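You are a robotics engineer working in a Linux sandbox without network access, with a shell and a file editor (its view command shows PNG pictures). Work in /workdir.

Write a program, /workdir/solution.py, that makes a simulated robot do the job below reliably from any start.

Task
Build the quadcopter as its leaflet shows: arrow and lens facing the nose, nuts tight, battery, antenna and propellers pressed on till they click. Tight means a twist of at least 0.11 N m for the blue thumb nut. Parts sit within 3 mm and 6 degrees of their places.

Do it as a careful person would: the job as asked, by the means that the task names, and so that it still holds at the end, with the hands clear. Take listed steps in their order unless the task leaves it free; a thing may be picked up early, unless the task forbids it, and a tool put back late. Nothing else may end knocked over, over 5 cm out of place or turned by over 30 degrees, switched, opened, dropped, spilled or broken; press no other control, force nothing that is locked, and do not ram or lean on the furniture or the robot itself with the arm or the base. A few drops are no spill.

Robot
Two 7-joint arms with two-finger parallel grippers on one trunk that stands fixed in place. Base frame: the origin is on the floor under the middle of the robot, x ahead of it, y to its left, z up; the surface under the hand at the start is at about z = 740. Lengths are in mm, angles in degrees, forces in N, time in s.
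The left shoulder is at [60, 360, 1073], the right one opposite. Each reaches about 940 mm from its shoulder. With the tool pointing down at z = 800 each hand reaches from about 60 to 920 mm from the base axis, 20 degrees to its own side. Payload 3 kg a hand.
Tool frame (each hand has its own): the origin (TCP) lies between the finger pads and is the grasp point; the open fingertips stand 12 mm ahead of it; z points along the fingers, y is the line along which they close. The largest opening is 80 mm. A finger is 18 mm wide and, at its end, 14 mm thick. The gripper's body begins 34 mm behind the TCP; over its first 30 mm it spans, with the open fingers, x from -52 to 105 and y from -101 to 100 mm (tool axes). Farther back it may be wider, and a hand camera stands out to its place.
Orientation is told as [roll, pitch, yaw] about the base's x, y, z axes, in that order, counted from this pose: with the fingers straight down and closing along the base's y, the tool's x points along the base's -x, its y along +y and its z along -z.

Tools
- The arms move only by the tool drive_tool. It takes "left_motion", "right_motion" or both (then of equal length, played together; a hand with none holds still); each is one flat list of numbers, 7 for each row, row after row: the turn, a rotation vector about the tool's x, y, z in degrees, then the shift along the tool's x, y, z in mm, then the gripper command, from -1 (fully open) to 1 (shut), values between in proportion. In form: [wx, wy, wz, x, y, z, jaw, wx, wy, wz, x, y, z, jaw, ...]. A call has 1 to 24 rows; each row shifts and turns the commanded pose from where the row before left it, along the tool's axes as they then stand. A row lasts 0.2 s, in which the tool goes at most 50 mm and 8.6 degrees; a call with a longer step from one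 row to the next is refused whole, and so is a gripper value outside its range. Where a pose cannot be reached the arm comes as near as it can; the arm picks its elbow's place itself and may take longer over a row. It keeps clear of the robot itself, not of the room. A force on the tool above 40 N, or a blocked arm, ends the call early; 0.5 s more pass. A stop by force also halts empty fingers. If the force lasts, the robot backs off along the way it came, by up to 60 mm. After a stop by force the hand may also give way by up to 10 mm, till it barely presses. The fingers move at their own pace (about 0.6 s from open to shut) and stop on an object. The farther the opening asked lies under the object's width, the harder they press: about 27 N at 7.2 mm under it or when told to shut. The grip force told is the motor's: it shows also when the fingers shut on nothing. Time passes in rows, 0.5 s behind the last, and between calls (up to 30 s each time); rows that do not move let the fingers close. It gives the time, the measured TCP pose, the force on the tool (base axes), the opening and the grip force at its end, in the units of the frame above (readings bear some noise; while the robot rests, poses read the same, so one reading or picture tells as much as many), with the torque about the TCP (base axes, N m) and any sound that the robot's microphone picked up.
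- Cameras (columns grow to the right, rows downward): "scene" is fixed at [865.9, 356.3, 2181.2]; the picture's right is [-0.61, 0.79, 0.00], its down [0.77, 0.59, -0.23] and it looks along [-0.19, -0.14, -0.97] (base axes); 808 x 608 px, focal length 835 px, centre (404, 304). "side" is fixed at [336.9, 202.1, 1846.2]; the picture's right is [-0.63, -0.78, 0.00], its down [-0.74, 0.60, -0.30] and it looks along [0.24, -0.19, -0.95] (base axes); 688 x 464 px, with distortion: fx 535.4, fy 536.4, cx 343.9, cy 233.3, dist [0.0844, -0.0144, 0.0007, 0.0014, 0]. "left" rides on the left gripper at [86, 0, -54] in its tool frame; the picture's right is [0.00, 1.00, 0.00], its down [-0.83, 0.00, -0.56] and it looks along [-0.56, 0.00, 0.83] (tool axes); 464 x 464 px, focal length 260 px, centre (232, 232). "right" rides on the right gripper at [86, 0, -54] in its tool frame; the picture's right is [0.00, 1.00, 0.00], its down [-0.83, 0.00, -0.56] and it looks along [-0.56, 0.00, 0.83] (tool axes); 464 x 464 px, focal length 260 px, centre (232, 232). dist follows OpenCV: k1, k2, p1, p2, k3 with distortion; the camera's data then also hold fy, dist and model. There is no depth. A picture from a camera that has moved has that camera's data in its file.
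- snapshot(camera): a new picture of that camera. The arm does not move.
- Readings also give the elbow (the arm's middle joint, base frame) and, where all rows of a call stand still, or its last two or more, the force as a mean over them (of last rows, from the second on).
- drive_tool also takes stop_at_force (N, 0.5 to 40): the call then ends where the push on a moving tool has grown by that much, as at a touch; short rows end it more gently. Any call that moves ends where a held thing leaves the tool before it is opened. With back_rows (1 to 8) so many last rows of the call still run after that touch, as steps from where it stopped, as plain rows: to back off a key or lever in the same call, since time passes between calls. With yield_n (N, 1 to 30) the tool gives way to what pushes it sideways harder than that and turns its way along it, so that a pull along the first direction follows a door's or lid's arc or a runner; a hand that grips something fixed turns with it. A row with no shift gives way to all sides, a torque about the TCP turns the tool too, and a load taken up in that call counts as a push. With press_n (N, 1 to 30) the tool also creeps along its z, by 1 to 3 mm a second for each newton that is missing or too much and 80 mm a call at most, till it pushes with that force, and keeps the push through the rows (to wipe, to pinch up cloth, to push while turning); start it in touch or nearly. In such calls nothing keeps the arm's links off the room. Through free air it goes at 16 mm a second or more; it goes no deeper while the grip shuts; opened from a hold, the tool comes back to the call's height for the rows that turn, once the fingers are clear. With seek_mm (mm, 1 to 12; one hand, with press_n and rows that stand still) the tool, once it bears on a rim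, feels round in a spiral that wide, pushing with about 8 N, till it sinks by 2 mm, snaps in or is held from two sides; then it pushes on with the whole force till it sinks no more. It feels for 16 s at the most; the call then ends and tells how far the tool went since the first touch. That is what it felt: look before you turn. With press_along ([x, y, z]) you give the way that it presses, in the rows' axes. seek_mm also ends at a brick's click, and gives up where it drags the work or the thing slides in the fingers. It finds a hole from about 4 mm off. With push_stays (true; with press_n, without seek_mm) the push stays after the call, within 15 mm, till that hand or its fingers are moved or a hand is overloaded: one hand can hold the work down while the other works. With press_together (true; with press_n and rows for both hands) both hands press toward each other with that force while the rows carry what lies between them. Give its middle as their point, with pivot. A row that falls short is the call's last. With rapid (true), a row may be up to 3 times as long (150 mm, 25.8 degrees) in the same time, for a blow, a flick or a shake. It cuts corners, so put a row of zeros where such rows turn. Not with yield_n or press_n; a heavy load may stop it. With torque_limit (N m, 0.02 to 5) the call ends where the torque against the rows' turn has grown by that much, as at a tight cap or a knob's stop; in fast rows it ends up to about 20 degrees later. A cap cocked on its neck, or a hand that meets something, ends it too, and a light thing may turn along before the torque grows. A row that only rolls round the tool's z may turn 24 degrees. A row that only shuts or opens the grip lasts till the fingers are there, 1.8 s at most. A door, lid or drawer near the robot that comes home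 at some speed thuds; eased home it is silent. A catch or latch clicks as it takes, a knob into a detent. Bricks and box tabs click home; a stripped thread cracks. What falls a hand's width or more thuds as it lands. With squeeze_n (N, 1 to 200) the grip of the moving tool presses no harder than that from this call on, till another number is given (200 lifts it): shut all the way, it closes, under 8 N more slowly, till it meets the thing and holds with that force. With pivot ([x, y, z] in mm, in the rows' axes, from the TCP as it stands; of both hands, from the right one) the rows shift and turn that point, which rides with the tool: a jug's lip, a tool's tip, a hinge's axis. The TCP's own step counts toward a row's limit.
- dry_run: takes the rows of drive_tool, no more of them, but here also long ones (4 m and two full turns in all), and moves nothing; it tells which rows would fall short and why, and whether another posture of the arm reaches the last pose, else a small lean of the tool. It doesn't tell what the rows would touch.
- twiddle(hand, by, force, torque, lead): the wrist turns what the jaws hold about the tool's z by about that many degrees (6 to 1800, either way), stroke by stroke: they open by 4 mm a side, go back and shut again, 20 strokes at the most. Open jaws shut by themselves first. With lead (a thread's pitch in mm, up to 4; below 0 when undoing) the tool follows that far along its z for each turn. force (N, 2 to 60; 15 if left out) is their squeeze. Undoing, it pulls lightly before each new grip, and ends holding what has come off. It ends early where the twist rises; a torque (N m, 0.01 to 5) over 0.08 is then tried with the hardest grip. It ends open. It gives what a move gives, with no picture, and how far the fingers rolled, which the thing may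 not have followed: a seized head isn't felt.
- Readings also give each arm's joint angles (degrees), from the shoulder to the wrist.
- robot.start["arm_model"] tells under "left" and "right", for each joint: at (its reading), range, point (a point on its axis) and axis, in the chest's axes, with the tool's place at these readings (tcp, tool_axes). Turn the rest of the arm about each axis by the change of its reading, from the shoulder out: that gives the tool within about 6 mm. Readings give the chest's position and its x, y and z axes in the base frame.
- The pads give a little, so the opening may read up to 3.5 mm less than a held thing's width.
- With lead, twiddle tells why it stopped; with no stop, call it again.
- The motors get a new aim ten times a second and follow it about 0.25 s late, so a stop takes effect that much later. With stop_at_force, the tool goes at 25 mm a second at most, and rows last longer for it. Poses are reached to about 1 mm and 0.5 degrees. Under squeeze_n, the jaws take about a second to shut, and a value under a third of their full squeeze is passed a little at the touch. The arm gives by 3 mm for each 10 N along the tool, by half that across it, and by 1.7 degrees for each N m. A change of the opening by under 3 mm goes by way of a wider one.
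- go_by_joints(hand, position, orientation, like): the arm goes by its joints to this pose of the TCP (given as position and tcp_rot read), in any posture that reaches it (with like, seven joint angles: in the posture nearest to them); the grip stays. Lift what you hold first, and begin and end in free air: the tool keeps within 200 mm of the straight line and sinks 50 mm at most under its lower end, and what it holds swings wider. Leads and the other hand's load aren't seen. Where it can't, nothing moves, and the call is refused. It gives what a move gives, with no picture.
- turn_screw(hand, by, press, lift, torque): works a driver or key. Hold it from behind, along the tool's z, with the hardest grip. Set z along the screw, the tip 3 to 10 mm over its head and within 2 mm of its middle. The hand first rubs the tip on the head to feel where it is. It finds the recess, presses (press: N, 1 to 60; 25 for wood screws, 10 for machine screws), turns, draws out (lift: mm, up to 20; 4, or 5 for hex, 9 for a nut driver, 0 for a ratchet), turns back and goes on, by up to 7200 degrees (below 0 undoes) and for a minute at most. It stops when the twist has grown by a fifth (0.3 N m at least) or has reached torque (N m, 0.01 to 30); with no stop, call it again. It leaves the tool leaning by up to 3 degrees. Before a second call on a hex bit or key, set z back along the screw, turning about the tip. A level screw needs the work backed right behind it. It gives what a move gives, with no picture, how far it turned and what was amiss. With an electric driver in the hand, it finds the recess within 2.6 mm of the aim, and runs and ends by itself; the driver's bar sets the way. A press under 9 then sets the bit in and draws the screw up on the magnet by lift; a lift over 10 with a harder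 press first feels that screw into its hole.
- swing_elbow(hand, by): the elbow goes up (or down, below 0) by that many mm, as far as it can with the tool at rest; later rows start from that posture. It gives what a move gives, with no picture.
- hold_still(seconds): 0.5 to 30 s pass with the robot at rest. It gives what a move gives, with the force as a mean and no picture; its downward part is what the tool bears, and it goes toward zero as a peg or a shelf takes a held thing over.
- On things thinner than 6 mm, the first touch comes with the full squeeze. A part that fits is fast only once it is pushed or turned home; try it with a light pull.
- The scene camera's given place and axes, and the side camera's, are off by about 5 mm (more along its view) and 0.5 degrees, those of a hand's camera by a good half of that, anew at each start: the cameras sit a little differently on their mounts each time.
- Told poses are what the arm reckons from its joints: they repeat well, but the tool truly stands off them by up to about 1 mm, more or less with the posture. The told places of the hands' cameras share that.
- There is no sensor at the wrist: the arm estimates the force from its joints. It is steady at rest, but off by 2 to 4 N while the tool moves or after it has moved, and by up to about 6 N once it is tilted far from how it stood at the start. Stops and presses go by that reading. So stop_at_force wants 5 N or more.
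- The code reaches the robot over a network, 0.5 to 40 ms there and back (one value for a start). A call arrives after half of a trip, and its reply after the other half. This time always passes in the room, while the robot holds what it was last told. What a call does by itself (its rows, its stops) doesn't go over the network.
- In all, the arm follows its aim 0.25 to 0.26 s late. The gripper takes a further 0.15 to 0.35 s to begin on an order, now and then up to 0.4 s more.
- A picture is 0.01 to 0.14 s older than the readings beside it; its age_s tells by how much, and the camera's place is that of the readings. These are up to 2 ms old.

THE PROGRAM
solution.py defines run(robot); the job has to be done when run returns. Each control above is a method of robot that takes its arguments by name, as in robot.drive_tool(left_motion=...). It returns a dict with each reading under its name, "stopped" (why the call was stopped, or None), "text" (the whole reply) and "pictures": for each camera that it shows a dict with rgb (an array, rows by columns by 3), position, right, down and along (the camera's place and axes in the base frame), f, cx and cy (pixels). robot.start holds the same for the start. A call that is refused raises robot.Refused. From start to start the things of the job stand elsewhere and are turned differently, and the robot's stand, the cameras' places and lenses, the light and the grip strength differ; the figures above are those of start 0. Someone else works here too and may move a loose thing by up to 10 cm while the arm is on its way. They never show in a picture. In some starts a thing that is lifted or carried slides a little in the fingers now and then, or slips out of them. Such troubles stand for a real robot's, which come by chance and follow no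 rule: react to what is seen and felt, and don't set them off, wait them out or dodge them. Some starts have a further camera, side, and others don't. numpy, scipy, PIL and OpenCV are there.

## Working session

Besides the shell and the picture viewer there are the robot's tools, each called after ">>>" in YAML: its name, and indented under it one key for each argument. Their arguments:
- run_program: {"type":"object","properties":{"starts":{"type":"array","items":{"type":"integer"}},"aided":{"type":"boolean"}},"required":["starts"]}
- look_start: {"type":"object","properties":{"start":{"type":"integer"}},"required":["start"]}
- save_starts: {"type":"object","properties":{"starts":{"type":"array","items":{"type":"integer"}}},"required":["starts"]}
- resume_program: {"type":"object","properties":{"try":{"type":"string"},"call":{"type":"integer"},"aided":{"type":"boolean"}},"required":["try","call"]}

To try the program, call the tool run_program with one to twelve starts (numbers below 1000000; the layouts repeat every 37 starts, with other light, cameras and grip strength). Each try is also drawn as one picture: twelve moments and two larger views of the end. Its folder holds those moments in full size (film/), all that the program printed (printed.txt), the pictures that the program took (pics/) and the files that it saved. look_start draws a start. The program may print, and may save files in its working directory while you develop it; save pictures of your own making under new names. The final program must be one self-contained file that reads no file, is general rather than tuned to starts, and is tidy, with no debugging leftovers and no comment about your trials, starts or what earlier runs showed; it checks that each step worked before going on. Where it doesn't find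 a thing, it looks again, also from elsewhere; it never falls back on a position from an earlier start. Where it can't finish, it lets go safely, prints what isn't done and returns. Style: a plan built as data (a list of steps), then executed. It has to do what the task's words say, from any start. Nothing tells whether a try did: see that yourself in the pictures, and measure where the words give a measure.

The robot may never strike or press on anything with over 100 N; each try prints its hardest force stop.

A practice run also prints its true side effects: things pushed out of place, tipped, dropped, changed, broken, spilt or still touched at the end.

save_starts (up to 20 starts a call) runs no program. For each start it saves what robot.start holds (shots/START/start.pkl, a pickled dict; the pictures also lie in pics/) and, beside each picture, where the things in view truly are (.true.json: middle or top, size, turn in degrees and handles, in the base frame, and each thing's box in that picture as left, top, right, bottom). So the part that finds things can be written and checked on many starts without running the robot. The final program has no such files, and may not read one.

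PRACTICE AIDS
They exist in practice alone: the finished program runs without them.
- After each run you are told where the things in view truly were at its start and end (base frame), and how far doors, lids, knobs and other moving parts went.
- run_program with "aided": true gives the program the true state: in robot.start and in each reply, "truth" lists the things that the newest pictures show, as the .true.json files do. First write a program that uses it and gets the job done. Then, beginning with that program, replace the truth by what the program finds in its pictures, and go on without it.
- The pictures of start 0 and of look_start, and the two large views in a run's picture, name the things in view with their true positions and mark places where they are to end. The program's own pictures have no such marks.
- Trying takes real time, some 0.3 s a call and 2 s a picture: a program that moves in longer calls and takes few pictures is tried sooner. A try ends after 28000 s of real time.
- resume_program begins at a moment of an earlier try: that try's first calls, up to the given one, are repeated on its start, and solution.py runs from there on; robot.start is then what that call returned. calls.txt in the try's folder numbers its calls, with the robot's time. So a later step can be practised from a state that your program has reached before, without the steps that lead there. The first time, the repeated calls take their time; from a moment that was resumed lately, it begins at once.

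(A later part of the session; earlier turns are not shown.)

```bash
cd /workdir && cat src/a_geometry.py src/e_hand.py
```

```text
import collections
import copy
import functools
import itertools

import cv2
import numpy as np
from numpy.linalg import inv
from scipy.spatial import ConvexHull, cKDTree
from scipy.spatial.transform import Rotation


# ---------------------------------------------------------------- poses (4 x 4 matrices, mm and degrees)

def pose(p=(0, 0, 0), rot=(0, 0, 0)):
    """The pose with position p and rotation vector rot."""
    T = np.eye(4)
    T[:3, :3] = Rotation.from_rotvec(np.array(rot, float), degrees=True).as_matrix()
    T[:3, 3] = p
    return T


def flat(x, y, z, yaw=0.0):
    return pose((x, y, z), (0, 0, yaw))


def apply(T, points):
    return np.asarray(points, float) @ T[:3, :3].T + T[:3, 3]


def shifted(T, by):
    out = T.copy()
    out[:3, 3] += by
    return out


def rotvec(T):
    return Rotation.from_matrix(T[:3, :3]).as_rotvec(degrees=True)


def yaw_of(T):
    return np.degrees(np.arctan2(T[1, 0] - T[0, 1], T[0, 0] + T[1, 1]))


def tilt_of(T):
    return np.degrees(np.arccos(np.clip(T[2, 2], -1, 1)))


def wrap(angle, period=360.0):
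    return (angle + period / 2) % period - period / 2


def unit(v):
    return v / np.maximum(np.linalg.norm(v, axis=-1, keepdims=True), 1e-9)


def nudged(T, step):
    """T shifted by step[:3] and turned about its own origin by step[3:], both in the outer axes."""
    out = pose(rot=step[3:]) @ T
    out[:3, 3] = T[:3, 3] + step[:3]
    return out


# ---------------------------------------------------------------- shapes made of convex solids

def circle(r, x=0.0, y=0.0, n=20):
    a = (np.arange(n) + 0.5) * 2 * np.pi / n
    return np.c_[np.cos(a), np.sin(a)] * r * (1 + 3.3 / n ** 2) + (x, y)


def rect(lx, ly, r=0.0, x=0.0, y=0.0):
    """Outline of a rectangle whose corners are rounded with radius r."""
    arc = np.linspace(0, np.pi / 2, 5 if r else 1)
    corners = [np.c_[np.cos(arc + k * np.pi / 2), np.sin(arc + k * np.pi / 2)] * r + (sx * (lx / 2 - r), sy * (ly / 2 - r))
               for k, (sx, sy) in enumerate(((1, 1), (-1, 1), (-1, -1), (1, -1)))]
    return np.vstack(corners) + (x, y)


def turned(outline, angle):
    return outline @ flat(0, 0, 0, angle)[:2, :2].T


def solid(colour, *levels):
    """The convex hull of outlines at given heights: solid(colour, (outline, z), (outline, z), ...)."""
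    return np.vstack([np.c_[outline, np.full(len(outline), z)] for outline, z in levels]), colour


def prism(colour, outline, z0, z1):
    return solid(colour, (outline, z0), (outline, z1))


def decal(colour, outline, z):
    return prism(colour, outline, z - 0.05, z + 0.03)


def lathe(colour, profile, x=0.0, y=0.0, n=20):
    return solid(colour, *[(circle(r, x, y, n), z) for r, z in profile])


def walls(colour, lx, ly, r, inner_x, inner_y, z0, z1, x=0.0):
    """Four walls round a rectangular pocket."""
    outer = rect(lx, ly, r, x)
    inner = rect(inner_x, inner_y, 0, x)
    n = len(outer) // 4
    ring = np.vstack([outer, outer])
    return [prism(colour, np.vstack([ring[k * n + n // 2:k * n + n + n // 2 + 1], inner[[k, (k + 1) % 4]]]), z0, z1)
            for k in range(4)]


class Shape:
    """Coloured convex solids, with points along their edges, that rays can be cast at."""

    def __init__(self, solids):
        self.corners = [points for points, _ in solids]
        self.colours = np.array([colour for _, colour in solids], float)
        self.planes, samples = [], []
        for index, points in enumerate(self.corners):
            hull = ConvexHull(points)
            self.planes.append(np.unique(hull.equations.round(5), axis=0))
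            normals = hull.equations[:, :3]
            for face, side in zip(*np.nonzero(hull.neighbors > np.arange(len(normals))[:, None])):
                other = hull.neighbors[face, side]
                a, b = points[np.delete(hull.simplices[face], side)]
                length = np.linalg.norm(b - a)
                if normals[face] @ normals[other] < 0.9999 and length > 0.2:
                    n = int(np.ceil(length))
                    rest = np.r_[(b - a) / length, normals[face], normals[other], length / n, index]
                    samples.append(np.c_[a + np.outer((np.arange(n) + 0.5) / n, b - a), np.tile(rest, (n, 1))])
        self.points, self.tangents, self.left, self.right, lengths, owners = np.split(
            np.vstack(samples), [3, 6, 9, 12, 13], axis=1)
        self.lengths, self.owners = lengths[:, 0], owners[:, 0].astype(int)
        self.centres = np.array([(c.min(0) + c.max(0)) / 2 for c in self.corners])
        self.radii = np.array([np.linalg.norm(c - m, axis=1).max() for c, m in zip(self.corners, self.centres)])
        self.low, self.high = self.points.min(0), self.points.max(0)

    def cast(self, origin, rays):
        """For each unit ray: the distance to the first solid, its index (-1 for none) and the normal there."""
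        depth = np.full(len(rays), np.inf)
        which = np.full(len(rays), -1)
        normal = np.zeros((len(rays), 3))
        offsets = self.centres - origin
        near = (offsets ** 2).sum(1)[:, None] - (offsets @ rays.T) ** 2 < self.radii[:, None] ** 2
        for index in np.flatnonzero(near.any(1)):
            chosen = np.flatnonzero(near[index])
            planes = self.planes[index]
            slope = rays[chosen] @ planes[:, :3].T
            t = -(planes[:, :3] @ origin + planes[:, 3]) / np.where(slope == 0, 1e-12, slope)
            entries = np.where(slope < 0, t, -np.inf)
            entry = entries.max(1)
            hit = (entry > 0) & (entry < np.where(slope >= 0, t, np.inf).min(1)) & (entry < depth[chosen])
            chosen = chosen[hit]
            depth[chosen], which[chosen], normal[chosen] = entry[hit], index, planes[entries[hit].argmax(1), :3]
        return depth, which, normal


# ---------------------------------------------------------------- a hand with its camera

DOWN = pose(rot=(0, 180, 0))
FINGER = Shape(finger_solids())


class Setback(Exception):
    """A step did not go as planned."""


def tool(x, y, z, yaw=0.0, pitch=0.0, roll=0.0):
    """A pose of the tool: pointing down and turned by yaw, then leaning about its own y and x."""
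    return flat(x, y, z, yaw) @ DOWN @ pose(rot=(0, pitch, 0)) @ pose(rot=(roll, 0, 0))


def backed(T, by):
    return T @ pose((0, 0, -by))


def raised(T, by):
    return shifted(T, (0, 0, by))


class Hand:
    def __init__(self, robot, name):
        self.robot, self.name = robot, name
        model = robot.start['arm_model'][name]
        self.shoulder = np.array(robot.start['chest position']) + model['point'][0]
        self.side = np.sign(self.shoulder[1])
        self.heard = []
        self.read(robot.start)
        self.aim, self.opening = self.tcp, 80.0
        self.held, self.in_hand, self.grip_width, self.grip_outline = None, None, 0.0, None
        self.camera = Camera(inv(self.tcp) @ told_pose(robot.start['pictures'][name]))

    def read(self, reply):
        turn = Rotation.from_euler('xyz', reply[self.name + '_tcp_rot'], degrees=True).as_rotvec(degrees=True)
        self.tcp = pose(reply[self.name + '_position'], turn) @ DOWN
        self.width = reply[self.name + '_gripper_width']
        self.force = np.array(reply[self.name + '_contact_force'], float)
        self.reply = reply
        self.heard += [line for line in reply.get('text', '').splitlines() if line.startswith('heard')]

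    def bearing(self, p):
        return np.degrees(np.arctan2(p[1] - self.shoulder[1], p[0] - self.shoulder[0]))

    def spin(self, T):
        """How far the wrist is turned from the middle of its range at pose T."""
        return wrap(yaw_of(T @ DOWN) - self.bearing(T[:3, 3]) + 45 * self.side)

    def stretch(self, T):
        """The least distance from the shoulder to the wrist at pose T."""
        x, y, z = apply(inv(backed(T, 207)), self.shoulder)
        return np.hypot(np.hypot(x, y) - 88, z)

    def forearm(self, poses):
        """For each pose, points on the underside of the wrist and the forearm, with the elbow up."""
        axis = poses[:, :3, 2]
        flange = poses[:, :3, 3] - 207 * axis
        wrist = flange + 88 * unit(np.cross(axis, np.cross((self.shoulder - flange) * (1, 1, 0), axis)))
        back, distance = unit(self.shoulder - wrist), np.linalg.norm(self.shoulder - wrist, axis=1, keepdims=True)
        left = unit(np.cross(back, (0, 0, 1)))
        rise = np.arccos(np.clip((393 ** 2 + distance ** 2 - 327 ** 2) / (2 * 393 * distance), -1, 1))
        along = np.cos(rise) * back + np.sin(rise) * np.cross(left, back)
        return wrist[:, None] + FOREARM_POINTS @ np.stack([along, left, np.cross(left, along)], 1)

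    def reaches(self, T):
        return abs(self.spin(T)) < 170 and self.stretch(T) < 710 and self.leans_well(T)

    def leans_well(self, T):
        """Whether the tool does not point far back at the shoulder."""
        return T[:3, 2] @ unit((self.shoulder - T[:3, 3]) * (1, 1, 0)) < (0.55 if T[2, 2] < -0.7 else -0.5)

    def path(self, a, b, step=45.0):
        """Poses on the way from a to b, turning the way round that the wrist allows."""
        yaws = [self.spin(T) + self.bearing(T[:3, 3]) - 45 * self.side for T in (a, b)]
        leans = [rotvec(flat(0, 0, 0, -yaw) @ T @ DOWN) for yaw, T in zip(yaws, (a, b))]
        turn = abs(yaws[1] - yaws[0]) + np.linalg.norm(leans[1] - leans[0])
        n = int(np.ceil(max(np.linalg.norm(b[:3, 3] - a[:3, 3]) / step, turn / 8.2, 1)))
        return [flat(*(a[:3, 3] + s * (b[:3, 3] - a[:3, 3])), yaws[0] + s * (yaws[1] - yaws[0]))
                @ pose(rot=leans[0] + s * (leans[1] - leans[0])) @ DOWN for s in np.arange(1, n + 1) / n]

    def rows(self, poses):
        steps = [inv(a) @ b for a, b in zip([self.aim] + poses, poses)]
        return [float(v) for step in steps for v in (*rotvec(step), *step[:3, 3], 1 - self.opening / 40)]

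    def drive(self, poses, **options):
        """Runs through the poses; gives False where the robot stopped before the last."""
        for first in range(0, len(poses), 24):
            batch = poses[first:first + 24]
            self.read(self.robot.drive_tool(**{self.name + '_motion': self.rows(batch)}, **options))
            if "on the row's line" in self.reply['text']:
                way = unit(batch[-1][:3, 3] - self.aim[:3, 3])
                self.aim = min(batch, key=lambda T: np.linalg.norm(T[:3, 3] - self.tcp[:3, 3]))
                self.aim = shifted(self.aim, way * (way @ (self.tcp - self.aim)[:3, 3]))
                return False
            if self.reply['stopped'] or 'is now the measured' in self.reply['text']:
                self.aim = self.tcp
                return False
            self.aim = batch[-1]
        return True

    def poses(self, goals, step=45.0):
        return [T for a, b in zip([self.aim, *goals], goals) for T in self.path(a, b, step)]

    def go(self, *goals, step=45.0, still=1, **options):
        poses = self.poses(goals, step)
        return self.drive(poses + poses[-1:] * still, **options)

    def roll(self, angle, step=22.0, **options):
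        """Turns the tool about its own z."""
        turns = np.linspace(0, angle, int(abs(angle) / step) + 2)[1:]
        return self.drive([self.aim @ flat(0, 0, 0, turn) for turn in turns], **options)

    def set_jaws(self, opening, **options):
        self.opening = float(np.clip(opening, 0, 80))
        self.drive([self.aim] * 3, **options)

    def look(self):
        picture = self.robot.snapshot(camera=self.name)['pictures'][self.name]
        self.aim = self.tcp
        fingers = [(FINGER, self.tcp @ flat(0, 0, 0, a) @ pose((0, self.width / 2, 0))) for a in (0, 180)]
        return View(picture, self.camera, self.tcp, fingers)


def box_points(xs, ys, z, spacing):
    sides = [np.linspace(a, b, int(np.ceil((b - a) / spacing)) + 1) for a, b in (xs, ys)]
    return grid(*sides, z).reshape(-1, 3)


FINGER_POINTS = np.vstack([box_points((-5.5, 5.5), (0, 14), 12.5, 4), box_points((-9, 9), (0, 14), 9, 4.5),
                           box_points((-10, 10), (19, 19), -9, 4), box_points((-11, 11), (26, 26), -20, 4)])
BODY_POINTS = np.vstack([box_points((-20, 20), (-101, 101), -35, 9), box_points((-52, -27), (-16, 16), -47, 9),
                         box_points((74, 110), (-13, 13), -51, 9), box_points((28, 74), (0, 0), -72, 9),
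                         box_points((-32, 32), (-103, 103), -62, 16), box_points((-32, 32), (-103, 103), -100, 32),
                         *[np.c_[circle(r), np.full(20, z)] for r, z in ((50, -110), (58, -160), (64, -220), (64, -280))]])
FOREARM_POINTS = np.vstack([box_points((-44, -44), (-55, 130), -20, 20), box_points((-20, 100), (-55, 130), -46, 20),
                            box_points((130, 280), (-55, 95), -46, 30)])


def finger_points(opening):
    one = FINGER_POINTS + (0, opening / 2, 0)
    return np.vstack([one, one * (1, -1, 1)])
```

```bash
cd /workdir && cat src/f_kit.py src/g_bench.py
```

```text
# ---------------------------------------------------------------- the kinds of parts and the plan

class Kind:
    """A kind of part. It looks the same after a turn by `period`; a grip is (x, y, z, yaw, width).

    It is put on with one of its `grips`; the `spare` ones only serve to fetch it from an awkward place."""

    def __init__(self, name, count, solids, period, grips, spare, entry=0.0, holes=((0, 0),), play=(0.35, 0.35, 0.2, 0.3, 0.3, 0.6)):
        self.name, self.count, self.solids, self.period, self.entry = name, count, solids, period, entry
        self.grips, self.spare, self.holes = grips, spare, np.c_[np.array(holes), np.zeros(len(holes))]
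        self.shape, self.play = Shape(solids), np.array(play)
        self.pattern = pattern(self.shape)
        top = from_above(self.shape, 1.5)[0]
        self.top = top[np.isfinite(top[..., 2])]
        self.radius = np.linalg.norm(self.top[:, :2], axis=1).max()
        self.twins = [flat(0, 0, 0, yaw) for yaw in range(0, 360, period)]
        self.upright, self.rest, self.toppled = self, np.eye(4), []

    def may_lie(self, rest, grips, spare):
        """Adds a kind for such a part that has toppled into the pose `rest`; its grips serve to stand it up."""
        kind = Kind(self.name, 0, [(apply(rest, points), colour) for points, colour in self.solids], 360, grips, spare)
        kind.upright, kind.rest = self, rest
        self.toppled.append(kind)

    def fit(self, T, views, slack, *more, **options):
        return fit(self.shape, T, views, (*slack[:5], 0.01 if self.period == ROUND else slack[5]), *more, **options)


def all_round(x, z, width):
    return [(x, 0, z, yaw, width) for yaw in range(0, 180, 30)]


ROUND = 20
ARM_GRIPS = [(-5, 0, 14.3, 0, 14.5)], [(-48, 0, 14.3, 0, 16), (-28, 0, 14.3, 0, 16), *all_round(MOTOR, 26, 28)]
ARM_HOLES, ARM_PLAY = [(22 - ARM, 0), (46 - ARM, 0)], (0.3, 0.9, 0.25, 0.4, 0.3, 1)
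PROPELLER_GRIPS = [(0, 0, 13.8, 0, 15.8)], [(0, 0, 13.8, s * 15, 17) for s in BOTH]
KINDS = {kind.name: kind for kind in (
    Kind('frame', 1, frame_solids(), 360, [(POCKET, 0, 17.5, 0, 28.5)], all_round(STUD, 30, 5) + all_round(-STUD, 30, 5)),
    Kind('red arm', 2, arm_solids(RED), 360, *ARM_GRIPS, 8, ARM_HOLES, ARM_PLAY),
    Kind('silver arm', 2, arm_solids(SILVER), 360, *ARM_GRIPS, 8, ARM_HOLES, ARM_PLAY),
    Kind('canopy', 1, canopy_solids(), 180, [(0, 0, 14.5, 0, 44)],
         [(46, 0, 14.5, 0, 26), (-46, 0, 14.5, 0, 26), (0, 0, 28, 90, 65)], 32, [(STUD, 0), (-STUD, 0)]),
    Kind('power board', 1, board_solids(), 180, [(0, 0, 14, 0, 52.8)],
         [(42, 0, 14, 0, 24.8), (-42, 0, 14, 0, 24.8), (0, 12, 21.5, 90, 27.2), (0, -12, 21.5, 90, 27.2)], 40, [(STUD, 0), (-STUD, 0)]),
    Kind('battery', 1, battery_solids(), 180, [(0, 0, 19.5, 0, 30)], [(0, 0, 16, 90, 58)], 5, rect(58, 30)),
    Kind('orange propeller', 2, propeller_solids(ORANGE, 1), 180, *PROPELLER_GRIPS, 9, play=(0.2, 0.2, 0.3, 0.7, 0.7, 15)),
    Kind('green propeller', 2, propeller_solids(MINT, -1), 180, *PROPELLER_GRIPS, 9, play=(0.2, 0.2, 0.3, 0.7, 0.7, 15)),
    Kind('flight controller', 1, controller_solids(), 360, [(0, 0, 14, 0, 34.3)], [(0, 0, 14, 90, 34.3)], 9, rect(24, 24)),
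    Kind('antenna', 1, antenna_solids(), ROUND, [(0, 0, 25, 0, 11.8)], [(0, 0, 48, 0, 15.7)], 8.5, play=(0.2, 0.2, 0.3, 1, 1, 0.01)),
    Kind('nut', 2, nut_solids(), ROUND, [(0, 0, 18.5, 0, 18.3)], [(0, 0, 14, 0, 18.3)], 17, play=(0.15, 0.15, 1.5, 0.3, 0.3, 0.01)),
    Kind('camera', 1, camera_solids(), 360, [(0, 0, 23, 0, 21.7)], [(3.7, 0, 24, 90, 29)], 8.5, rect(22, 22), (0.35, 0.35, 0.4, 1, 1, 1.5)))}
KINDS['antenna'].may_lie(pose((-28, 0, 6.3), (0, 88, 0)), [(22, 0, 14, 0, 15.7)], [(-14, 0, 14, 0, 12.6)])

Step = collections.namedtuple('Step', 'action name kind base seat', defaults=(None,) * 3)
CORNERS = (('front right', 'red', 'orange', -45), ('front left', 'silver', 'green', 45),
           ('rear left', 'red', 'orange', 135), ('rear right', 'silver', 'green', -135))
PLAN = [  # the leaflet's steps: what to do, with which part and of what kind, and its seat on an earlier part
    Step('explore', 'bench'),
    Step('lay_out', 'frame', 'frame'),
    *[Step('lay', f'{corner} arm', f'{motor} arm', 'frame', flat(0, 0, 0, yaw) @ flat(ARM, 0, 0)) for corner, motor, _, yaw in CORNERS],
    Step('lay', 'power board', 'power board', 'frame', flat(0, 0, 12)),
    Step('lay', 'flight controller', 'flight controller', 'power board', flat(0, 0, 8)),
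    Step('lay', 'camera', 'camera', 'frame', flat(POCKET, 0, 3.7)),
    Step('lay', 'canopy', 'canopy', 'frame', flat(0, 0, 20)),
    Step('screw', 'front nut', 'nut', 'frame', flat(STUD, 0, 34.9)),
    Step('screw', 'rear nut', 'nut', 'frame', flat(-STUD, 0, 34.9)),
    *[Step('tighten', f'{end} nut') for end in ('rear', 'front', 'rear')],
    Step('click', 'battery', 'battery', 'canopy', flat(0, 0, 14.9)),
    Step('click', 'antenna', 'antenna', 'frame', flat(POST, 0, 11.8)),
    *[Step('click', f'{corner} propeller', f'{blade} propeller', f'{corner} arm', flat(MOTOR, 0, 32, 90)) for corner, _, blade, _ in CORNERS],
    Step('inspect', 'quadcopter')]


class Part:
    """A part at pose T, with the tool's poses on it that have failed; once built in, it belongs at `seat` on its `base`."""

    def __init__(self, kind, T):
        self.kind, self.T, self.failed, self.base, self.seat = kind, T, [], None, None

    @property
    def thing(self):
        return self.kind.shape, self.T

    @property
    def misfit(self):
        return offset_of(inv(self.base.T @ self.seat) @ self.T)


def fit_together(parts, views, around=(), reaches=(7, 4, 2.5, 1.5)):
    """Fits the frame, which comes first, and the parts that sit on it with some play; gives each part's edge supports."""
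    prior, drawn = levelled(parts[0].T), None
    for reach in reaches:
        if drawn is None or np.abs(offset_of(inv(drawn) @ parts[0].T)).max() > 1.5:
            drawn = parts[0].T
            outlines = [(index, Outline(part.kind.shape, part.T, view, [*(p.thing for p in parts if p is not part), *around], 350))
                        for index, part in enumerate(parts) for view in views]
            outlines = [(index, outline) for index, outline in outlines if len(outline.points) > 5]
        matches = [outline.match(parts[index].T, reach) for index, outline in outlines]
        for tolerance in (reach, reach / 2, reach / 2):
            blocks = [(-offset_of(inv(prior) @ parts[0].T), {0: np.eye(6)}, (6, 6, 0.7, 0.2, 0.2, 6))]
            for index, part in enumerate(parts[1:], 1):
                back = inv(part.T) @ part.base.T
                carried = np.kron(np.eye(2), back[:3, :3])
                carried[:3, 3:] = np.radians(np.cross(back[:3, 3], back[:3, :3].T).T)
                blocks.append((-part.misfit, {index: np.eye(6), parts.index(part.base): -carried}, part.kind.play))
            for (index, outline), found in zip(outlines, matches):
                miss, slopes = outline.equations(parts[index].T, found, tolerance)
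                blocks.append((miss, {index: slopes[:, :6]}, np.ones(len(miss))))
            A = np.vstack([np.hstack([slopes.get(index, np.zeros((len(miss), 6))) for index in range(len(parts))])
                           / np.array(spread)[:, None] for miss, slopes, spread in blocks])
            b = np.concatenate([miss / spread for miss, _, spread in blocks])
            for part, step in zip(parts, np.linalg.solve(A.T @ A, A.T @ b).reshape(-1, 6)):
                part.T = part.T @ pose(step[:3], step[3:])
    return [np.concatenate([[], *(outline.support(part.T) for index, outline in outlines if parts[index] is part)]) for part in parts]


def whole_drone():
    """The finished drone as one kind, in the frame's axes."""
    placed = {'frame': Part(KINDS['frame'], np.eye(4))}
    for step in PLAN:
        if step.base:
            placed[step.name] = Part(KINDS[step.kind], placed[step.base].T @ step.seat)
    return merged(placed.values(), np.eye(4))


def merged(parts, T):
    """The parts as one kind, in the axes of pose T."""
    solids = [(apply(inv(T) @ part.T, points), colour) for part in parts for points, colour in part.kind.solids]
    return Kind('drone', 1, solids, 360, [], [])


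DRONE = whole_drone()


# ---------------------------------------------------------------- what is known of the bench

ON_TABLE = (6, 6, 0.3, 0.3, 0.3, 15)
TABLE_TOP = (230, -660), (1040, 660)


class Room:
    """Tells how deep a hand, and what it holds, would come into a relief."""

    def __init__(self, furniture, parts):
        loose = Relief()
        for part in parts:
            loose.add(apply(part.T, part.kind.top))
        self.near, self.far, self.wide = (Relief(np.maximum(furniture.grown(a).heights, loose.grown(b).heights))
                                          for a, b in ((5, 2.5), (10, 5), (25, 12)))
        self.far.heights += 3
        self.wide.heights += 12 * (self.wide.heights > 0)

    def depth(self, poses, opening, load=np.zeros((0, 3)), wide=False):
        """For each pose; `load` are points in the tool's axes. With `wide`, a good way round things is asked for."""
        poses = np.array(poses)
        return np.max([(self.wide if wide else relief).depth(points @ poses[:, :3, :3].transpose(0, 2, 1) + poses[:, None, :3, 3]).max(1)
                       for points, relief in ((np.vstack([finger_points(opening), load]), self.near), (BODY_POINTS, self.far))], 0)


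class Bench:
    """The furniture, the loose parts, and the parts of the drone under the names of their steps."""

    def __init__(self):
        self.furniture, self.loose, self.built = Relief(), [], {}

    def parts(self, but=None):
        return [part for part in (*self.loose, *self.built.values()) if part is not but]

    def room(self, but=None):
        return Room(self.furniture, self.parts(but))

    def around(self, part):
        return [other.thing for other in self.parts(part)
                if np.linalg.norm((other.T - part.T)[:2, 3]) < other.kind.radius + part.kind.radius + 30]

    def drone(self):
        """The built parts as one."""
        T = self.built['frame'].T
        return Part(merged(self.built.values(), T), T)

    def move_drone(self, T):
        change = T @ inv(self.built['frame'].T)
        for part in self.built.values():
            part.T = change @ part.T


def best_views(views, point, count=4):
    """The nearest views that show the point, from places well apart."""
    chosen = []
    for view in sorted(views, key=lambda view: np.linalg.norm(view.eye - point)):
        if view.clear(point[None])[0] > 0.5 and (len(views) <= count or all(np.linalg.norm(view.eye - v.eye) > 60 for v in chosen)):
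            chosen.append(view)
    return chosen[:count]


def search(kind, mosaic, taken=(), count=1, least=0.36):
    """Up to `count` parts of this kind, upright or toppled, that the mosaic's views show apart from the taken parts."""
    occupied = Relief()
    for part in taken:
        occupied.add(apply(part.T, part.kind.top))

    def free(kind, T):
        return (occupied.at(apply(T, kind.top)) > 0).mean() < 0.3
    turns = {'camera': range(0, 360, 45), 'flight controller': range(0, 360, 90)}.get(kind.name, (0,))
    kept = []
    for form, spread in itertools.product((kind, *kind.toppled), ((0,), (-9, 0, 9))):
        found = []
        for T, agreement in mosaic.candidates(form.pattern, form.period, count + (20 if kind.name == 'camera' else 6)):
            views = best_views(mosaic.views, T[:3, 3])
            if views and agreement > 0.4 and free(form, T) and len(found) * len(spread) ** 2 < 27:
                reach = max(3, 4 / views[0].pixel_size(T[:3, 3]))
                T, support = max((fit(form.shape, T @ flat(x, y, 0, turn), views, ON_TABLE, (), (reach, reach / 1.5, 2, 1.5), 150)
                                  for x in spread for y in spread for turn in turns), key=lambda result: result[1])
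                found.append((support * agreement ** 0.5, levelled(T)))
        note('search', form.name, form is kind, len(spread), [(round(score, 2), T[:2, 3].round()) for score, T in sorted(found, key=lambda r: -r[0])[:count + 1]])
        for score, T in sorted(found, key=lambda result: -result[0]):
            if score > least and free(form, T):
                occupied.add(apply(T, form.top))
                kept.append(Part(form, T))
                if len(kept) == count:
                    return kept
    return kept
```

```bash
cd /workdir && cat src/h_moves.py
```

```text
# ---------------------------------------------------------------- finding, taking and setting down parts

Grasp = collections.namedtuple('Grasp', 'hand on_part width opening swing cost')


def together(hands, goals):
    """Moves both hands at once."""
    paths = [hand.poses([goal]) for hand, goal in zip(hands, goals)]
    count = max(map(len, paths)) + 2
    paths = [path + path[-1:] * (count - len(path)) for path in paths]
    for first in range(0, count, 24):
        reply = hands[0].robot.drive_tool(**{hand.name + '_motion': hand.rows(path[first:first + 24])
                                             for hand, path in zip(hands, paths)})
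        for hand, path in zip(hands, paths):
            hand.read(reply)
            hand.aim = hand.tcp if reply['stopped'] or 'is now the measured' in reply['text'] else path[first:first + 24][-1]
        if reply['stopped']:
            return


@functools.cache
def holds(kind, any_way):
    """The tool's poses on a part: upright ones, those that serve to stand a toppled one up, or all.

    Each comes with a cost, the width there, the width that the open fingers must clear, and the swing by which
    the part falls in line with fingers that are skew or off its middle as they shut. The cheapest comes first."""
    skews, leans = (0,), [(0, 0)] if kind is kind.upright else [(-25, 0), (42, 0)]
    if any_way:
        leans = list(itertools.product((0, 10, -10, 20, -20, 30, -30, 38, 45), (0, 7, -7)))
        skews = (0,) if kind.period == ROUND else (0, 15, -15, 30, -30, 45, -45)[:7 if 'propeller' in kind.name else 5]
    turns, found = range(0, 360, ROUND if kind.period == ROUND else 180), []
    for grip, turn, skew, (pitch, roll) in itertools.product(kind.grips + any_way * kind.spare, turns, skews, leans):
        x, y, z, yaw, width = grip
        T = backed(tool(x, y, z - 8, yaw + turn + skew, pitch, roll), 8)
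        T = raised(T, z - 12.5 - apply(T, finger_points(width + 10))[:, 2].min())
        points = apply(inv(T), kind.top)
        span = max(width, 2 * np.abs(points[(np.abs(points[:, 0]) < 11) & (points[:, 2] < 15), 1]).max(initial=0) * bool(skew))
        swing = flat(x, y, 0, skew) @ flat(-x, -y, 0)
        cost = (abs(pitch) + 4 * abs(roll) + 2 * abs(skew)) / 8 + 3 * (grip not in kind.grips)
        if span < 71 and (any_way or T[:3, 2] @ kind.rest[:3, 2] < 0):
            found.append((cost, T, width, span, swing))
        if span < 56 and any_way and roll == x == y == 0 and kind.shape.high[2] < 30:
            found += [(cost + 4, shifted(T, by), width, 70, shifted(swing, by)) for by in np.outer(BOTH, T[:3, 1]) * (70 - span) / 2]
    return sorted(found, key=lambda hold: hold[0])


class Handler:
    """Both hands at the bench; one works while the other is parked."""

    def __init__(self, robot):
        self.hands = [Hand(robot, 'left'), Hand(robot, 'right')]
        self.bench = Bench()
        self.site, self.surveys = None, 0

    # ---- moving about

    def travel(self, hand, goal, lowest=100):
        """Takes the hand to the goal on the lowest way that is clear."""
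        for other in self.hands:
            if other is not hand:
                self.park(other)
        self.follow(hand, goal, lowest)

    def park(self, hand):
        goal = tool(310, 430 * hand.side, TABLE + 320)
        if np.linalg.norm((goal - hand.tcp)[:3, 3]) > 20:
            self.follow(hand, goal, 160)

    def follow(self, hand, goal, lowest):
        room = self.bench.room(hand.held)
        load = apply(hand.in_hand, hand.held.kind.shape.points[::6]) if hand.held else np.zeros((0, 3))
        opening = max(hand.width, hand.opening)
        best = None
        for detour, height in itertools.product((0, 120, 240), (40, 70, 100, 130, 170, 220, 280, 340)):
            ends = [backed(T, max(TABLE + max(height, lowest) - T[2, 3], 0) / -T[2, 2]) for T in (hand.aim, goal)]
            inner = [shifted(T, detour * unit(np.array([420 - T[0, 3], 100 * hand.side - T[1, 3], 0]))) if T[0, 3] > 520 else T
                     for T in ends]
            corners = [ends[0], *inner, ends[1], goal]
            poses = hand.poses(corners, 12)
            across = [T for T in poses if min(np.linalg.norm((T - end)[:2, 3]) for end in ends) > 30
                      and T[2, 3] > min(end[2, 3] for end in ends) - 1] or poses[-1:]
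            depth = room.depth(poses, opening, load)
            depth = max(depth.max() - max(depth[0], depth[-1]), 0)
            cost = (20 * depth + room.depth(across, opening, load, wide=True).max() + (height + detour) / 30
                    + 2 * max(max(map(hand.stretch, poses)) - 700, 0))
            if best is None or cost < best[0]:
                best = cost, depth, corners
        _, depth, corners = best
        corners = [T for T, before in zip(corners, [hand.aim] + corners) if not np.allclose(T, before)] or [goal]
        done = hand.go(*corners, still=2, **({'stop_at_force': 10} if depth > 2 else {}))
        hand.aim = hand.tcp
        if not done and np.linalg.norm((goal - hand.tcp)[:3, 3]) > 8:
            raise Setback(f'the {hand.name} hand was stopped on its way: {hand.reply["stopped"]}')

    # ---- looking

    def look(self, hand):
        view = hand.look()
        if hand.held:
            self.check_load(hand, view)
        return view

    def survey(self):
        """Pairs of views of the whole table from both hands, from other places each time."""
        back, aside = ((0, 0), (30, 70), (15, -70))[self.surveys % 3]
        self.surveys += 1
        for hand in self.hands:
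            hand.opening = 80.0
            if hand.tcp[2, 3] < TABLE + 200:
                self.park(hand)
        together(self.hands, [raised(hand.aim, max(TABLE + 345 - hand.aim[2, 3], 0)) for hand in self.hands])
        pairs = []
        for x, pitch, ys in ((420, 20, (420, -140)), (420, 20, (140, -420)), (625, 10, (140, -420)), (625, 10, (420, -140))):
            views = []
            for half in (-25, 25):
                together(self.hands, [tool(x - back, y + aside + half, TABLE + 420, 0, pitch) @ inv(pose(hand.camera.nominal[:3, 3]))
                                      for hand, y in zip(self.hands, ys)])
                views.append([hand.look() for hand in self.hands])
            pairs += zip(*views)
        return pairs

    def calibrate(self, hand, part):
        """Finds the error of the hand camera's mount from views of a large part with the wrist turned three ways."""
        room, views = self.bench.room(), []
        inwards = unit((hand.shoulder - part.T[:3, 3]) * (1, 1, 0))
        for turn, height in ((75, 95), (0, 150), (-75, 95)):
            places = [shifted(tool(*part.T[:2, 3], TABLE + height, hand.bearing(part.T[:3, 3]) + turn * hand.side),
                              back * (inwards + (0, 0, 0.3))) for back in range(0, 300, 20)]
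            self.travel(hand, next(T for T in places if hand.reaches(T) and room.depth([T], 80, wide=True)[0] == 0))
            views.append(hand.look())
        self.find_near(part, views, least=0.18)
        return calibrate(part.kind.shape, part.T, views)

    def explore(self, step):
        """Finds the furniture and all parts, and calibrates the cameras."""
        pairs = self.survey()
        views = [view for pair in pairs for view in pair]
        for hand in self.hands:
            balance([view for view in views if view.camera is hand.camera])
        found = search(KINDS['frame'], Mosaic(views, *TABLE_TOP), least=0.18)
        if not found:
            raise Setback('the frame is not to be seen')
        frame = found[0]
        self.bench.loose = [frame]
        self.bench.furniture = furniture(pairs, Relief().add(apply(frame.T, frame.kind.top)))
        for hand in self.hands[::-1]:
            frame.T, support = self.calibrate(hand, frame)
            if support < 0.4:
                hand.camera.error = np.eye(4)
                raise Setback(f'the {hand.name} camera could not be calibrated')
        self.bench.loose = []
        self.take_stock(pairs)

    def take_stock(self, pairs):
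        """Finds the loose parts and the furniture in a survey's views."""
        bench = self.bench
        mosaic = Mosaic([view for pair in pairs for view in pair], *TABLE_TOP)
        bench.loose = []
        for kind in KINDS.values():
            wanted = kind.count - sum(part.kind is kind for part in bench.built.values())
            if wanted:
                bench.loose += search(kind, mosaic, bench.parts(), wanted)
        tops = Relief()
        for part in bench.parts():
            tops.add(apply(part.T, part.kind.top))
        bench.furniture = furniture(pairs, tops)

    def find_near(self, part, views, taken=(), **options):
        """Searches the views for a part round its last known place, apart from the taken parts; tells whether it was found."""
        found = search(part.kind.upright, Mosaic(views, part.T[:2, 3] - 125, part.T[:2, 3] + 125), taken, **options)
        if found:
            part.kind, part.T = found[0].kind, found[0].T
        return bool(found)

    def sight(self, part, views):
        """Refines a loose part's pose from close views; tells whether it lies where it was thought to."""
        T, support = part.kind.fit(part.T, views, (6, 6, 0.45, 0.15, 0.15, 10), self.bench.around(part), prior=levelled(part.T))
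        last = Outline(part.kind.shape, T, views[-1], self.bench.around(part)).support(T)
        note('sight', part.kind.name, offset_of(inv(part.T) @ T), support, last.mean())
        if len(last) < 10 or min(support, last.mean()) < 0.45:
            return False
        part.T = T
        return True

    def seek(self, hand, part, taken=()):
        """Looks for a part that is not where it was, from above and then from other sides; tells whether it was found."""
        views = []
        for height, turn in ((190, 0), (230, 60), (230, -60)):
            self.travel(hand, self.lookout(hand, part.T[:3, 3], height, turn))
            views.append(self.look(hand))
            if self.find_near(part, views, taken):
                return True
        return False

    def seek_loose(self, hand, part):
        """Finds a loose part again, or else strikes it off, so that the whole table is searched."""
        taken = [other for other in self.bench.parts(part) if other.kind.name == part.kind.name or other not in self.bench.loose]
        if not self.seek(hand, part, taken):
            self.bench.loose.remove(part)

    def loose_part(self, kind, near):
        """The loose part of this kind that lies nearest to a pose."""
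        if not any(part.kind.upright is kind for part in self.bench.loose):
            self.take_stock(self.survey())
        parts = [part for part in self.bench.loose if part.kind.upright is kind]
        if not parts:
            raise Setback(f'no {kind.name} is to be seen')
        return min(parts, key=lambda part: np.linalg.norm((part.T - near)[:2, 3]) + 100 * len(part.failed))

    def lookout(self, hand, point, height, turn):
        """A clear pose within reach from which the hand's camera sees the surroundings of the point."""
        room = self.bench.room(hand.held)
        yaw = hand.bearing(point) + turn
        inwards = unit((hand.shoulder - point) * (1, 1, 0))
        above = flat(*point[:2], TABLE + height, yaw) @ pose((30, 0, 0)) @ DOWN
        places = [shifted(above, back * (inwards + (0, 0, 0.6))) for back in range(0, 300, 20)]
        return next((T for T in places if hand.reaches(T) and room.depth([T], 80, wide=True)[0] == 0), places[-1])

    # ---- choosing a grasp

    def grasps(self, part, T, goals=None, room=None):
        """The ways to take the part from pose T, best first: proper ones that reach a goal too, or without goals, any."""
        room, found, bound = room or self.bench.room(part), [], np.inf
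        for (effort, on_part, width, span, swing), hand in itertools.product(holds(part.kind, not goals), self.hands):
            if effort > bound:
                break
            G = T @ on_part
            if not (hand.reaches(G) and hand.reaches(backed(G, 100))) or goals and not any(hand.reaches(goal @ on_part) for goal in goals):
                continue
            least = (effort + 3 * sum(np.abs(offset_of(inv(other) @ on_part)).max() < 12 for other in part.failed)
                     + np.interp(abs(hand.spin(G)), (0, 150, 170), (0, 1, 4)) + np.interp(hand.stretch(G), (600, 690, 710), (0, 2, 9))
                     + max(-hand.side * G[1, 3], 0) / 50)
            if least < bound:
                way = [backed(G, by) for by in (0, 30, 60, 100)]
                least += 12 * (not np.allclose(swing, np.eye(4)) and room.near.at(apply(T @ swing, part.kind.top)).any())
                for spare in (14, 8):
                    opening = min(span + spare, 80)
                    cost = (least + (14 - spare) / 3 + 10 * room.depth(way, opening).max()
                            + min(room.depth(way, opening, wide=True).max(), 40) / 10)
                    found.append(Grasp(hand, on_part, width, opening, swing, cost))
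                    bound = min(bound, cost + 4)
        return sorted(found, key=lambda grasp: grasp.cost)

    # ---- taking and setting down

    def take(self, part, grasp):
        hand, on_part = grasp.hand, grasp.on_part
        hand.opening, planned, views = grasp.opening, part.T, []
        part.failed.append(on_part)
        for distance in (100, 40):
            if views:
                hand.go(backed(part.T @ on_part, distance), step=20)
            else:
                self.travel(hand, backed(part.T @ on_part, distance))
            views.append(hand.look())
            if not self.sight(part, views):
                self.seek_loose(hand, part)
                raise Setback(f'the {part.kind.name} is not where it was')
            if np.abs(offset_of(inv(planned) @ part.T)).max() > 7:
                raise Setback(f'the {part.kind.name} has moved')
        G = part.T @ on_part
        hand.go(backed(G, 8), step=8, still=0, stop_at_force=7) and hand.go(G, step=2.5, stop_at_force=7)
        note('down', offset_of(inv(part.T @ on_part) @ hand.tcp), hand.force, hand.reply['stopped'])
        if apply(inv(G), hand.tcp[:3, 3])[2] < -2.5:
            hand.go(backed(G, 60), step=15)
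            raise Setback(f'a finger came down on something beside the {part.kind.name}')
        hand.set_jaws(0)
        note('shut', hand.width, grasp.width, hand.force)
        skew = yaw_of(grasp.swing)
        if not grasp.width - 4.5 < hand.width < (grasp.opening - 5 if skew else grasp.width + 3):
            hand.set_jaws(grasp.opening)
            hand.go(backed(G, 60), step=15)
            raise Setback(f'the fingers missed the {part.kind.name}')
        view, options = hand.look(), []
        middle = apply(on_part, (0, 0, 8))
        for share in np.linspace(0, 1, 6 if skew else 1):
            T = part.T @ pose(middle, (0, 0, -share * skew)) @ pose(-middle) @ grasp.swing
            T = shifted(T, hand.tcp[:3, 1] * (hand.tcp[:3, 1] @ (hand.tcp - G)[:3, 3]))
            slack = 0.5 + abs(skew) / 15, 0.5 + abs(skew) / 15, 0.4, 0.7 if on_part[2, 1] ** 2 < 1e-3 else 5, 0.2, 3
            options += [(T, 0.35), part.kind.fit(T, [view], slack, self.bench.around(part))]
        T, support = max(options, key=lambda option: option[1])
        note('held', offset_of(inv(part.T) @ T), support, offset_of(inv(T) @ hand.tcp @ DOWN))
        part.T = T
        hand.held, hand.in_hand, hand.grip_width = part, inv(hand.tcp) @ part.T, hand.width
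        hand.grip_outline = Outline(part.kind.shape, part.T, view, self.bench.around(part)).learn(part.T)
        part.failed.pop()
        hand.go(raised(hand.aim, 12), step=6, still=0)

    def check_load(self, hand, view):
        """Follows the held part's pose in the fingers by the edges that it showed when taken, and hides it in the view."""
        part = hand.held
        if hand.width < hand.grip_width - 4:
            raise Setback(f'the {part.kind.name} slipped out')
        expected, outline = hand.tcp @ hand.in_hand, hand.grip_outline.in_view(view)
        if len(outline.points) > 15:
            options = []
            for x, z, pitch in ((0, 0, 0), (0, 3, 0), (0, 7, 0), (3, 0, 0), (-3, 0, 0), (0, 0, 5), (0, 0, -5), (0, 2, 12), (0, 2, -12)):
                T = hand.tcp @ pose((x, 0, z), (0, pitch, 0)) @ hand.in_hand
                for reach in (2, 1.5) if not options else (7, 4, 2.5, 1.5):
                    T = align([outline], T, expected, (2, 0.5, 3, 1, 4, 0.01 if part.kind.period == ROUND else 2), reach)
                options.append((outline.support(T).mean() - 0.04 * bool(options), T))
            support, T = max(options, key=lambda option: option[0])
            shift = np.linalg.norm(outline.project(T)[0] - outline.project(expected)[0], axis=1).mean()
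            note('load', offset_of(inv(expected) @ T), support, shift, len(outline.points))
            if support > 0.4 and shift > 0.45:
                note('SLID', offset_of(inv(hand.tcp) @ T @ inv(hand.in_hand)))
                hand.in_hand = inv(hand.tcp) @ T
        part.T = hand.tcp @ hand.in_hand
        view.hidden.append(part.thing)

    def let_go(self, hand, rise=45):
        part, hand.held = hand.held, None
        part.T = hand.tcp @ hand.in_hand
        hand.set_jaws(hand.grip_width + 9)
        hand.go(backed(hand.aim, 15), step=5, still=0)
        hand.go(backed(hand.aim, rise - 15), step=15)
        return part

    def set_down(self, hand, T):
        """Lays the held part on the table at pose T."""
        self.travel(hand, raised(T @ inv(hand.in_hand), 22), 40)
        self.look(hand)
        G = T @ inv(hand.in_hand)
        hand.go(raised(G, 6), step=8, still=0, stop_at_force=7) and hand.go(raised(G, -1.3), step=1.2, stop_at_force=6)
        part = self.let_go(hand, 70)
        part.T = levelled(part.T)
        if not self.sight(part, [hand.look()]):
            self.seek_loose(hand, part)
            raise Setback(f'the {part.kind.name} did not stay where it was laid')

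    def free_place(self, hand, goals=None):
        """A pose on the table for the held part, clear of all else and of the drone's site, at which it is easy to take again."""
        part, on_part, room = hand.held, inv(hand.in_hand), self.bench.room(hand.held)
        space = Relief(room.near.heights).add(apply(self.site, DRONE.top)).distances()
        options = np.array(list(itertools.product(range(280, 720, 20), range(-440, 441, 20), range(0, 360, 30))), float)
        points = part.kind.top[::len(part.kind.top) // 40]
        clearance = np.zeros(len(options))
        for yaw in range(0, 360, 30):
            rows = options[:, 2] == yaw
            clearance[rows] = space.at(options[rows, None, :2] + turned(points[:, :2], yaw)).min(1)
        to_site = np.linalg.norm(options[:, :2] - self.site[:2, 3], axis=1)
        costs = (np.maximum(60 - clearance, 0) / 5 + np.linalg.norm(options[:, :2] - part.T[:2, 3], axis=1) / 200 + to_site / 150
                 + np.abs(wrap(options[:, 2] - yaw_of(part.T))) / 180
                 + 1e3 * ((clearance < 8) | (to_site < 160 * (part.kind.name == 'antenna'))))
        best, tried = None, 0
        for index in np.argsort(costs):
            if best and (costs[index] > best[0] or tried > 400) or costs[index] > 1e3:
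                break
            T = flat(*options[index, :2], TABLE, options[index, 2])
            G = T @ on_part
            if hand.reaches(G) and hand.reaches(backed(G, 70)):
                again, tried = self.grasps(part, T, goals or [T], room), tried + 1
                cost = costs[index] + 10 * room.depth([G, backed(G, 40)], hand.grip_width + 9).max() + (again[0].cost if again else 99) / 3
                if best is None or cost < best[0]:
                    best = cost, T
        note('place', part.kind.name, best and (best[0], offset_of(best[1]), offset_of(best[1] @ on_part @ DOWN)), tried)
        return best[1] if best else levelled(part.T)

    def shift(self, part, goals=None):
        """Moves a part, taken in whatever way is possible, to a free place."""
        options = self.grasps(part, part.T)
        if not options:
            raise Setback(f'the {part.kind.name} is out of reach')
        grasp = options[0]
        note('shift', part.kind.name, grasp.hand.name, offset_of(grasp.on_part @ DOWN), yaw_of(grasp.swing), grasp.cost)
        self.take(part, grasp)
        self.set_down(grasp.hand, self.free_place(grasp.hand, goals))

    def stand_up(self, hand):
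        """Sets the toppled part that the hand holds on its foot."""
        part, rest = hand.held, hand.held.kind.rest
        part.kind, part.T, part.failed, hand.in_hand = part.kind.upright, part.T @ rest, [], hand.in_hand @ rest
        hand.grip_outline.refer_to(rest)
        self.set_down(hand, self.free_place(hand))

    def free_hands(self):
        """After a setback, lays down what a hand still holds, or looks for what has slipped out of it."""
        for hand in self.hands:
            part = hand.held
            if part:
                hand.set_jaws(0)
                part.T = levelled(hand.tcp @ hand.in_hand)
                if hand.width > hand.grip_width - 4:
                    self.set_down(hand, self.free_place(hand))
                else:
                    hand.held, hand.opening = None, 50
                    self.seek_loose(hand, part)
```

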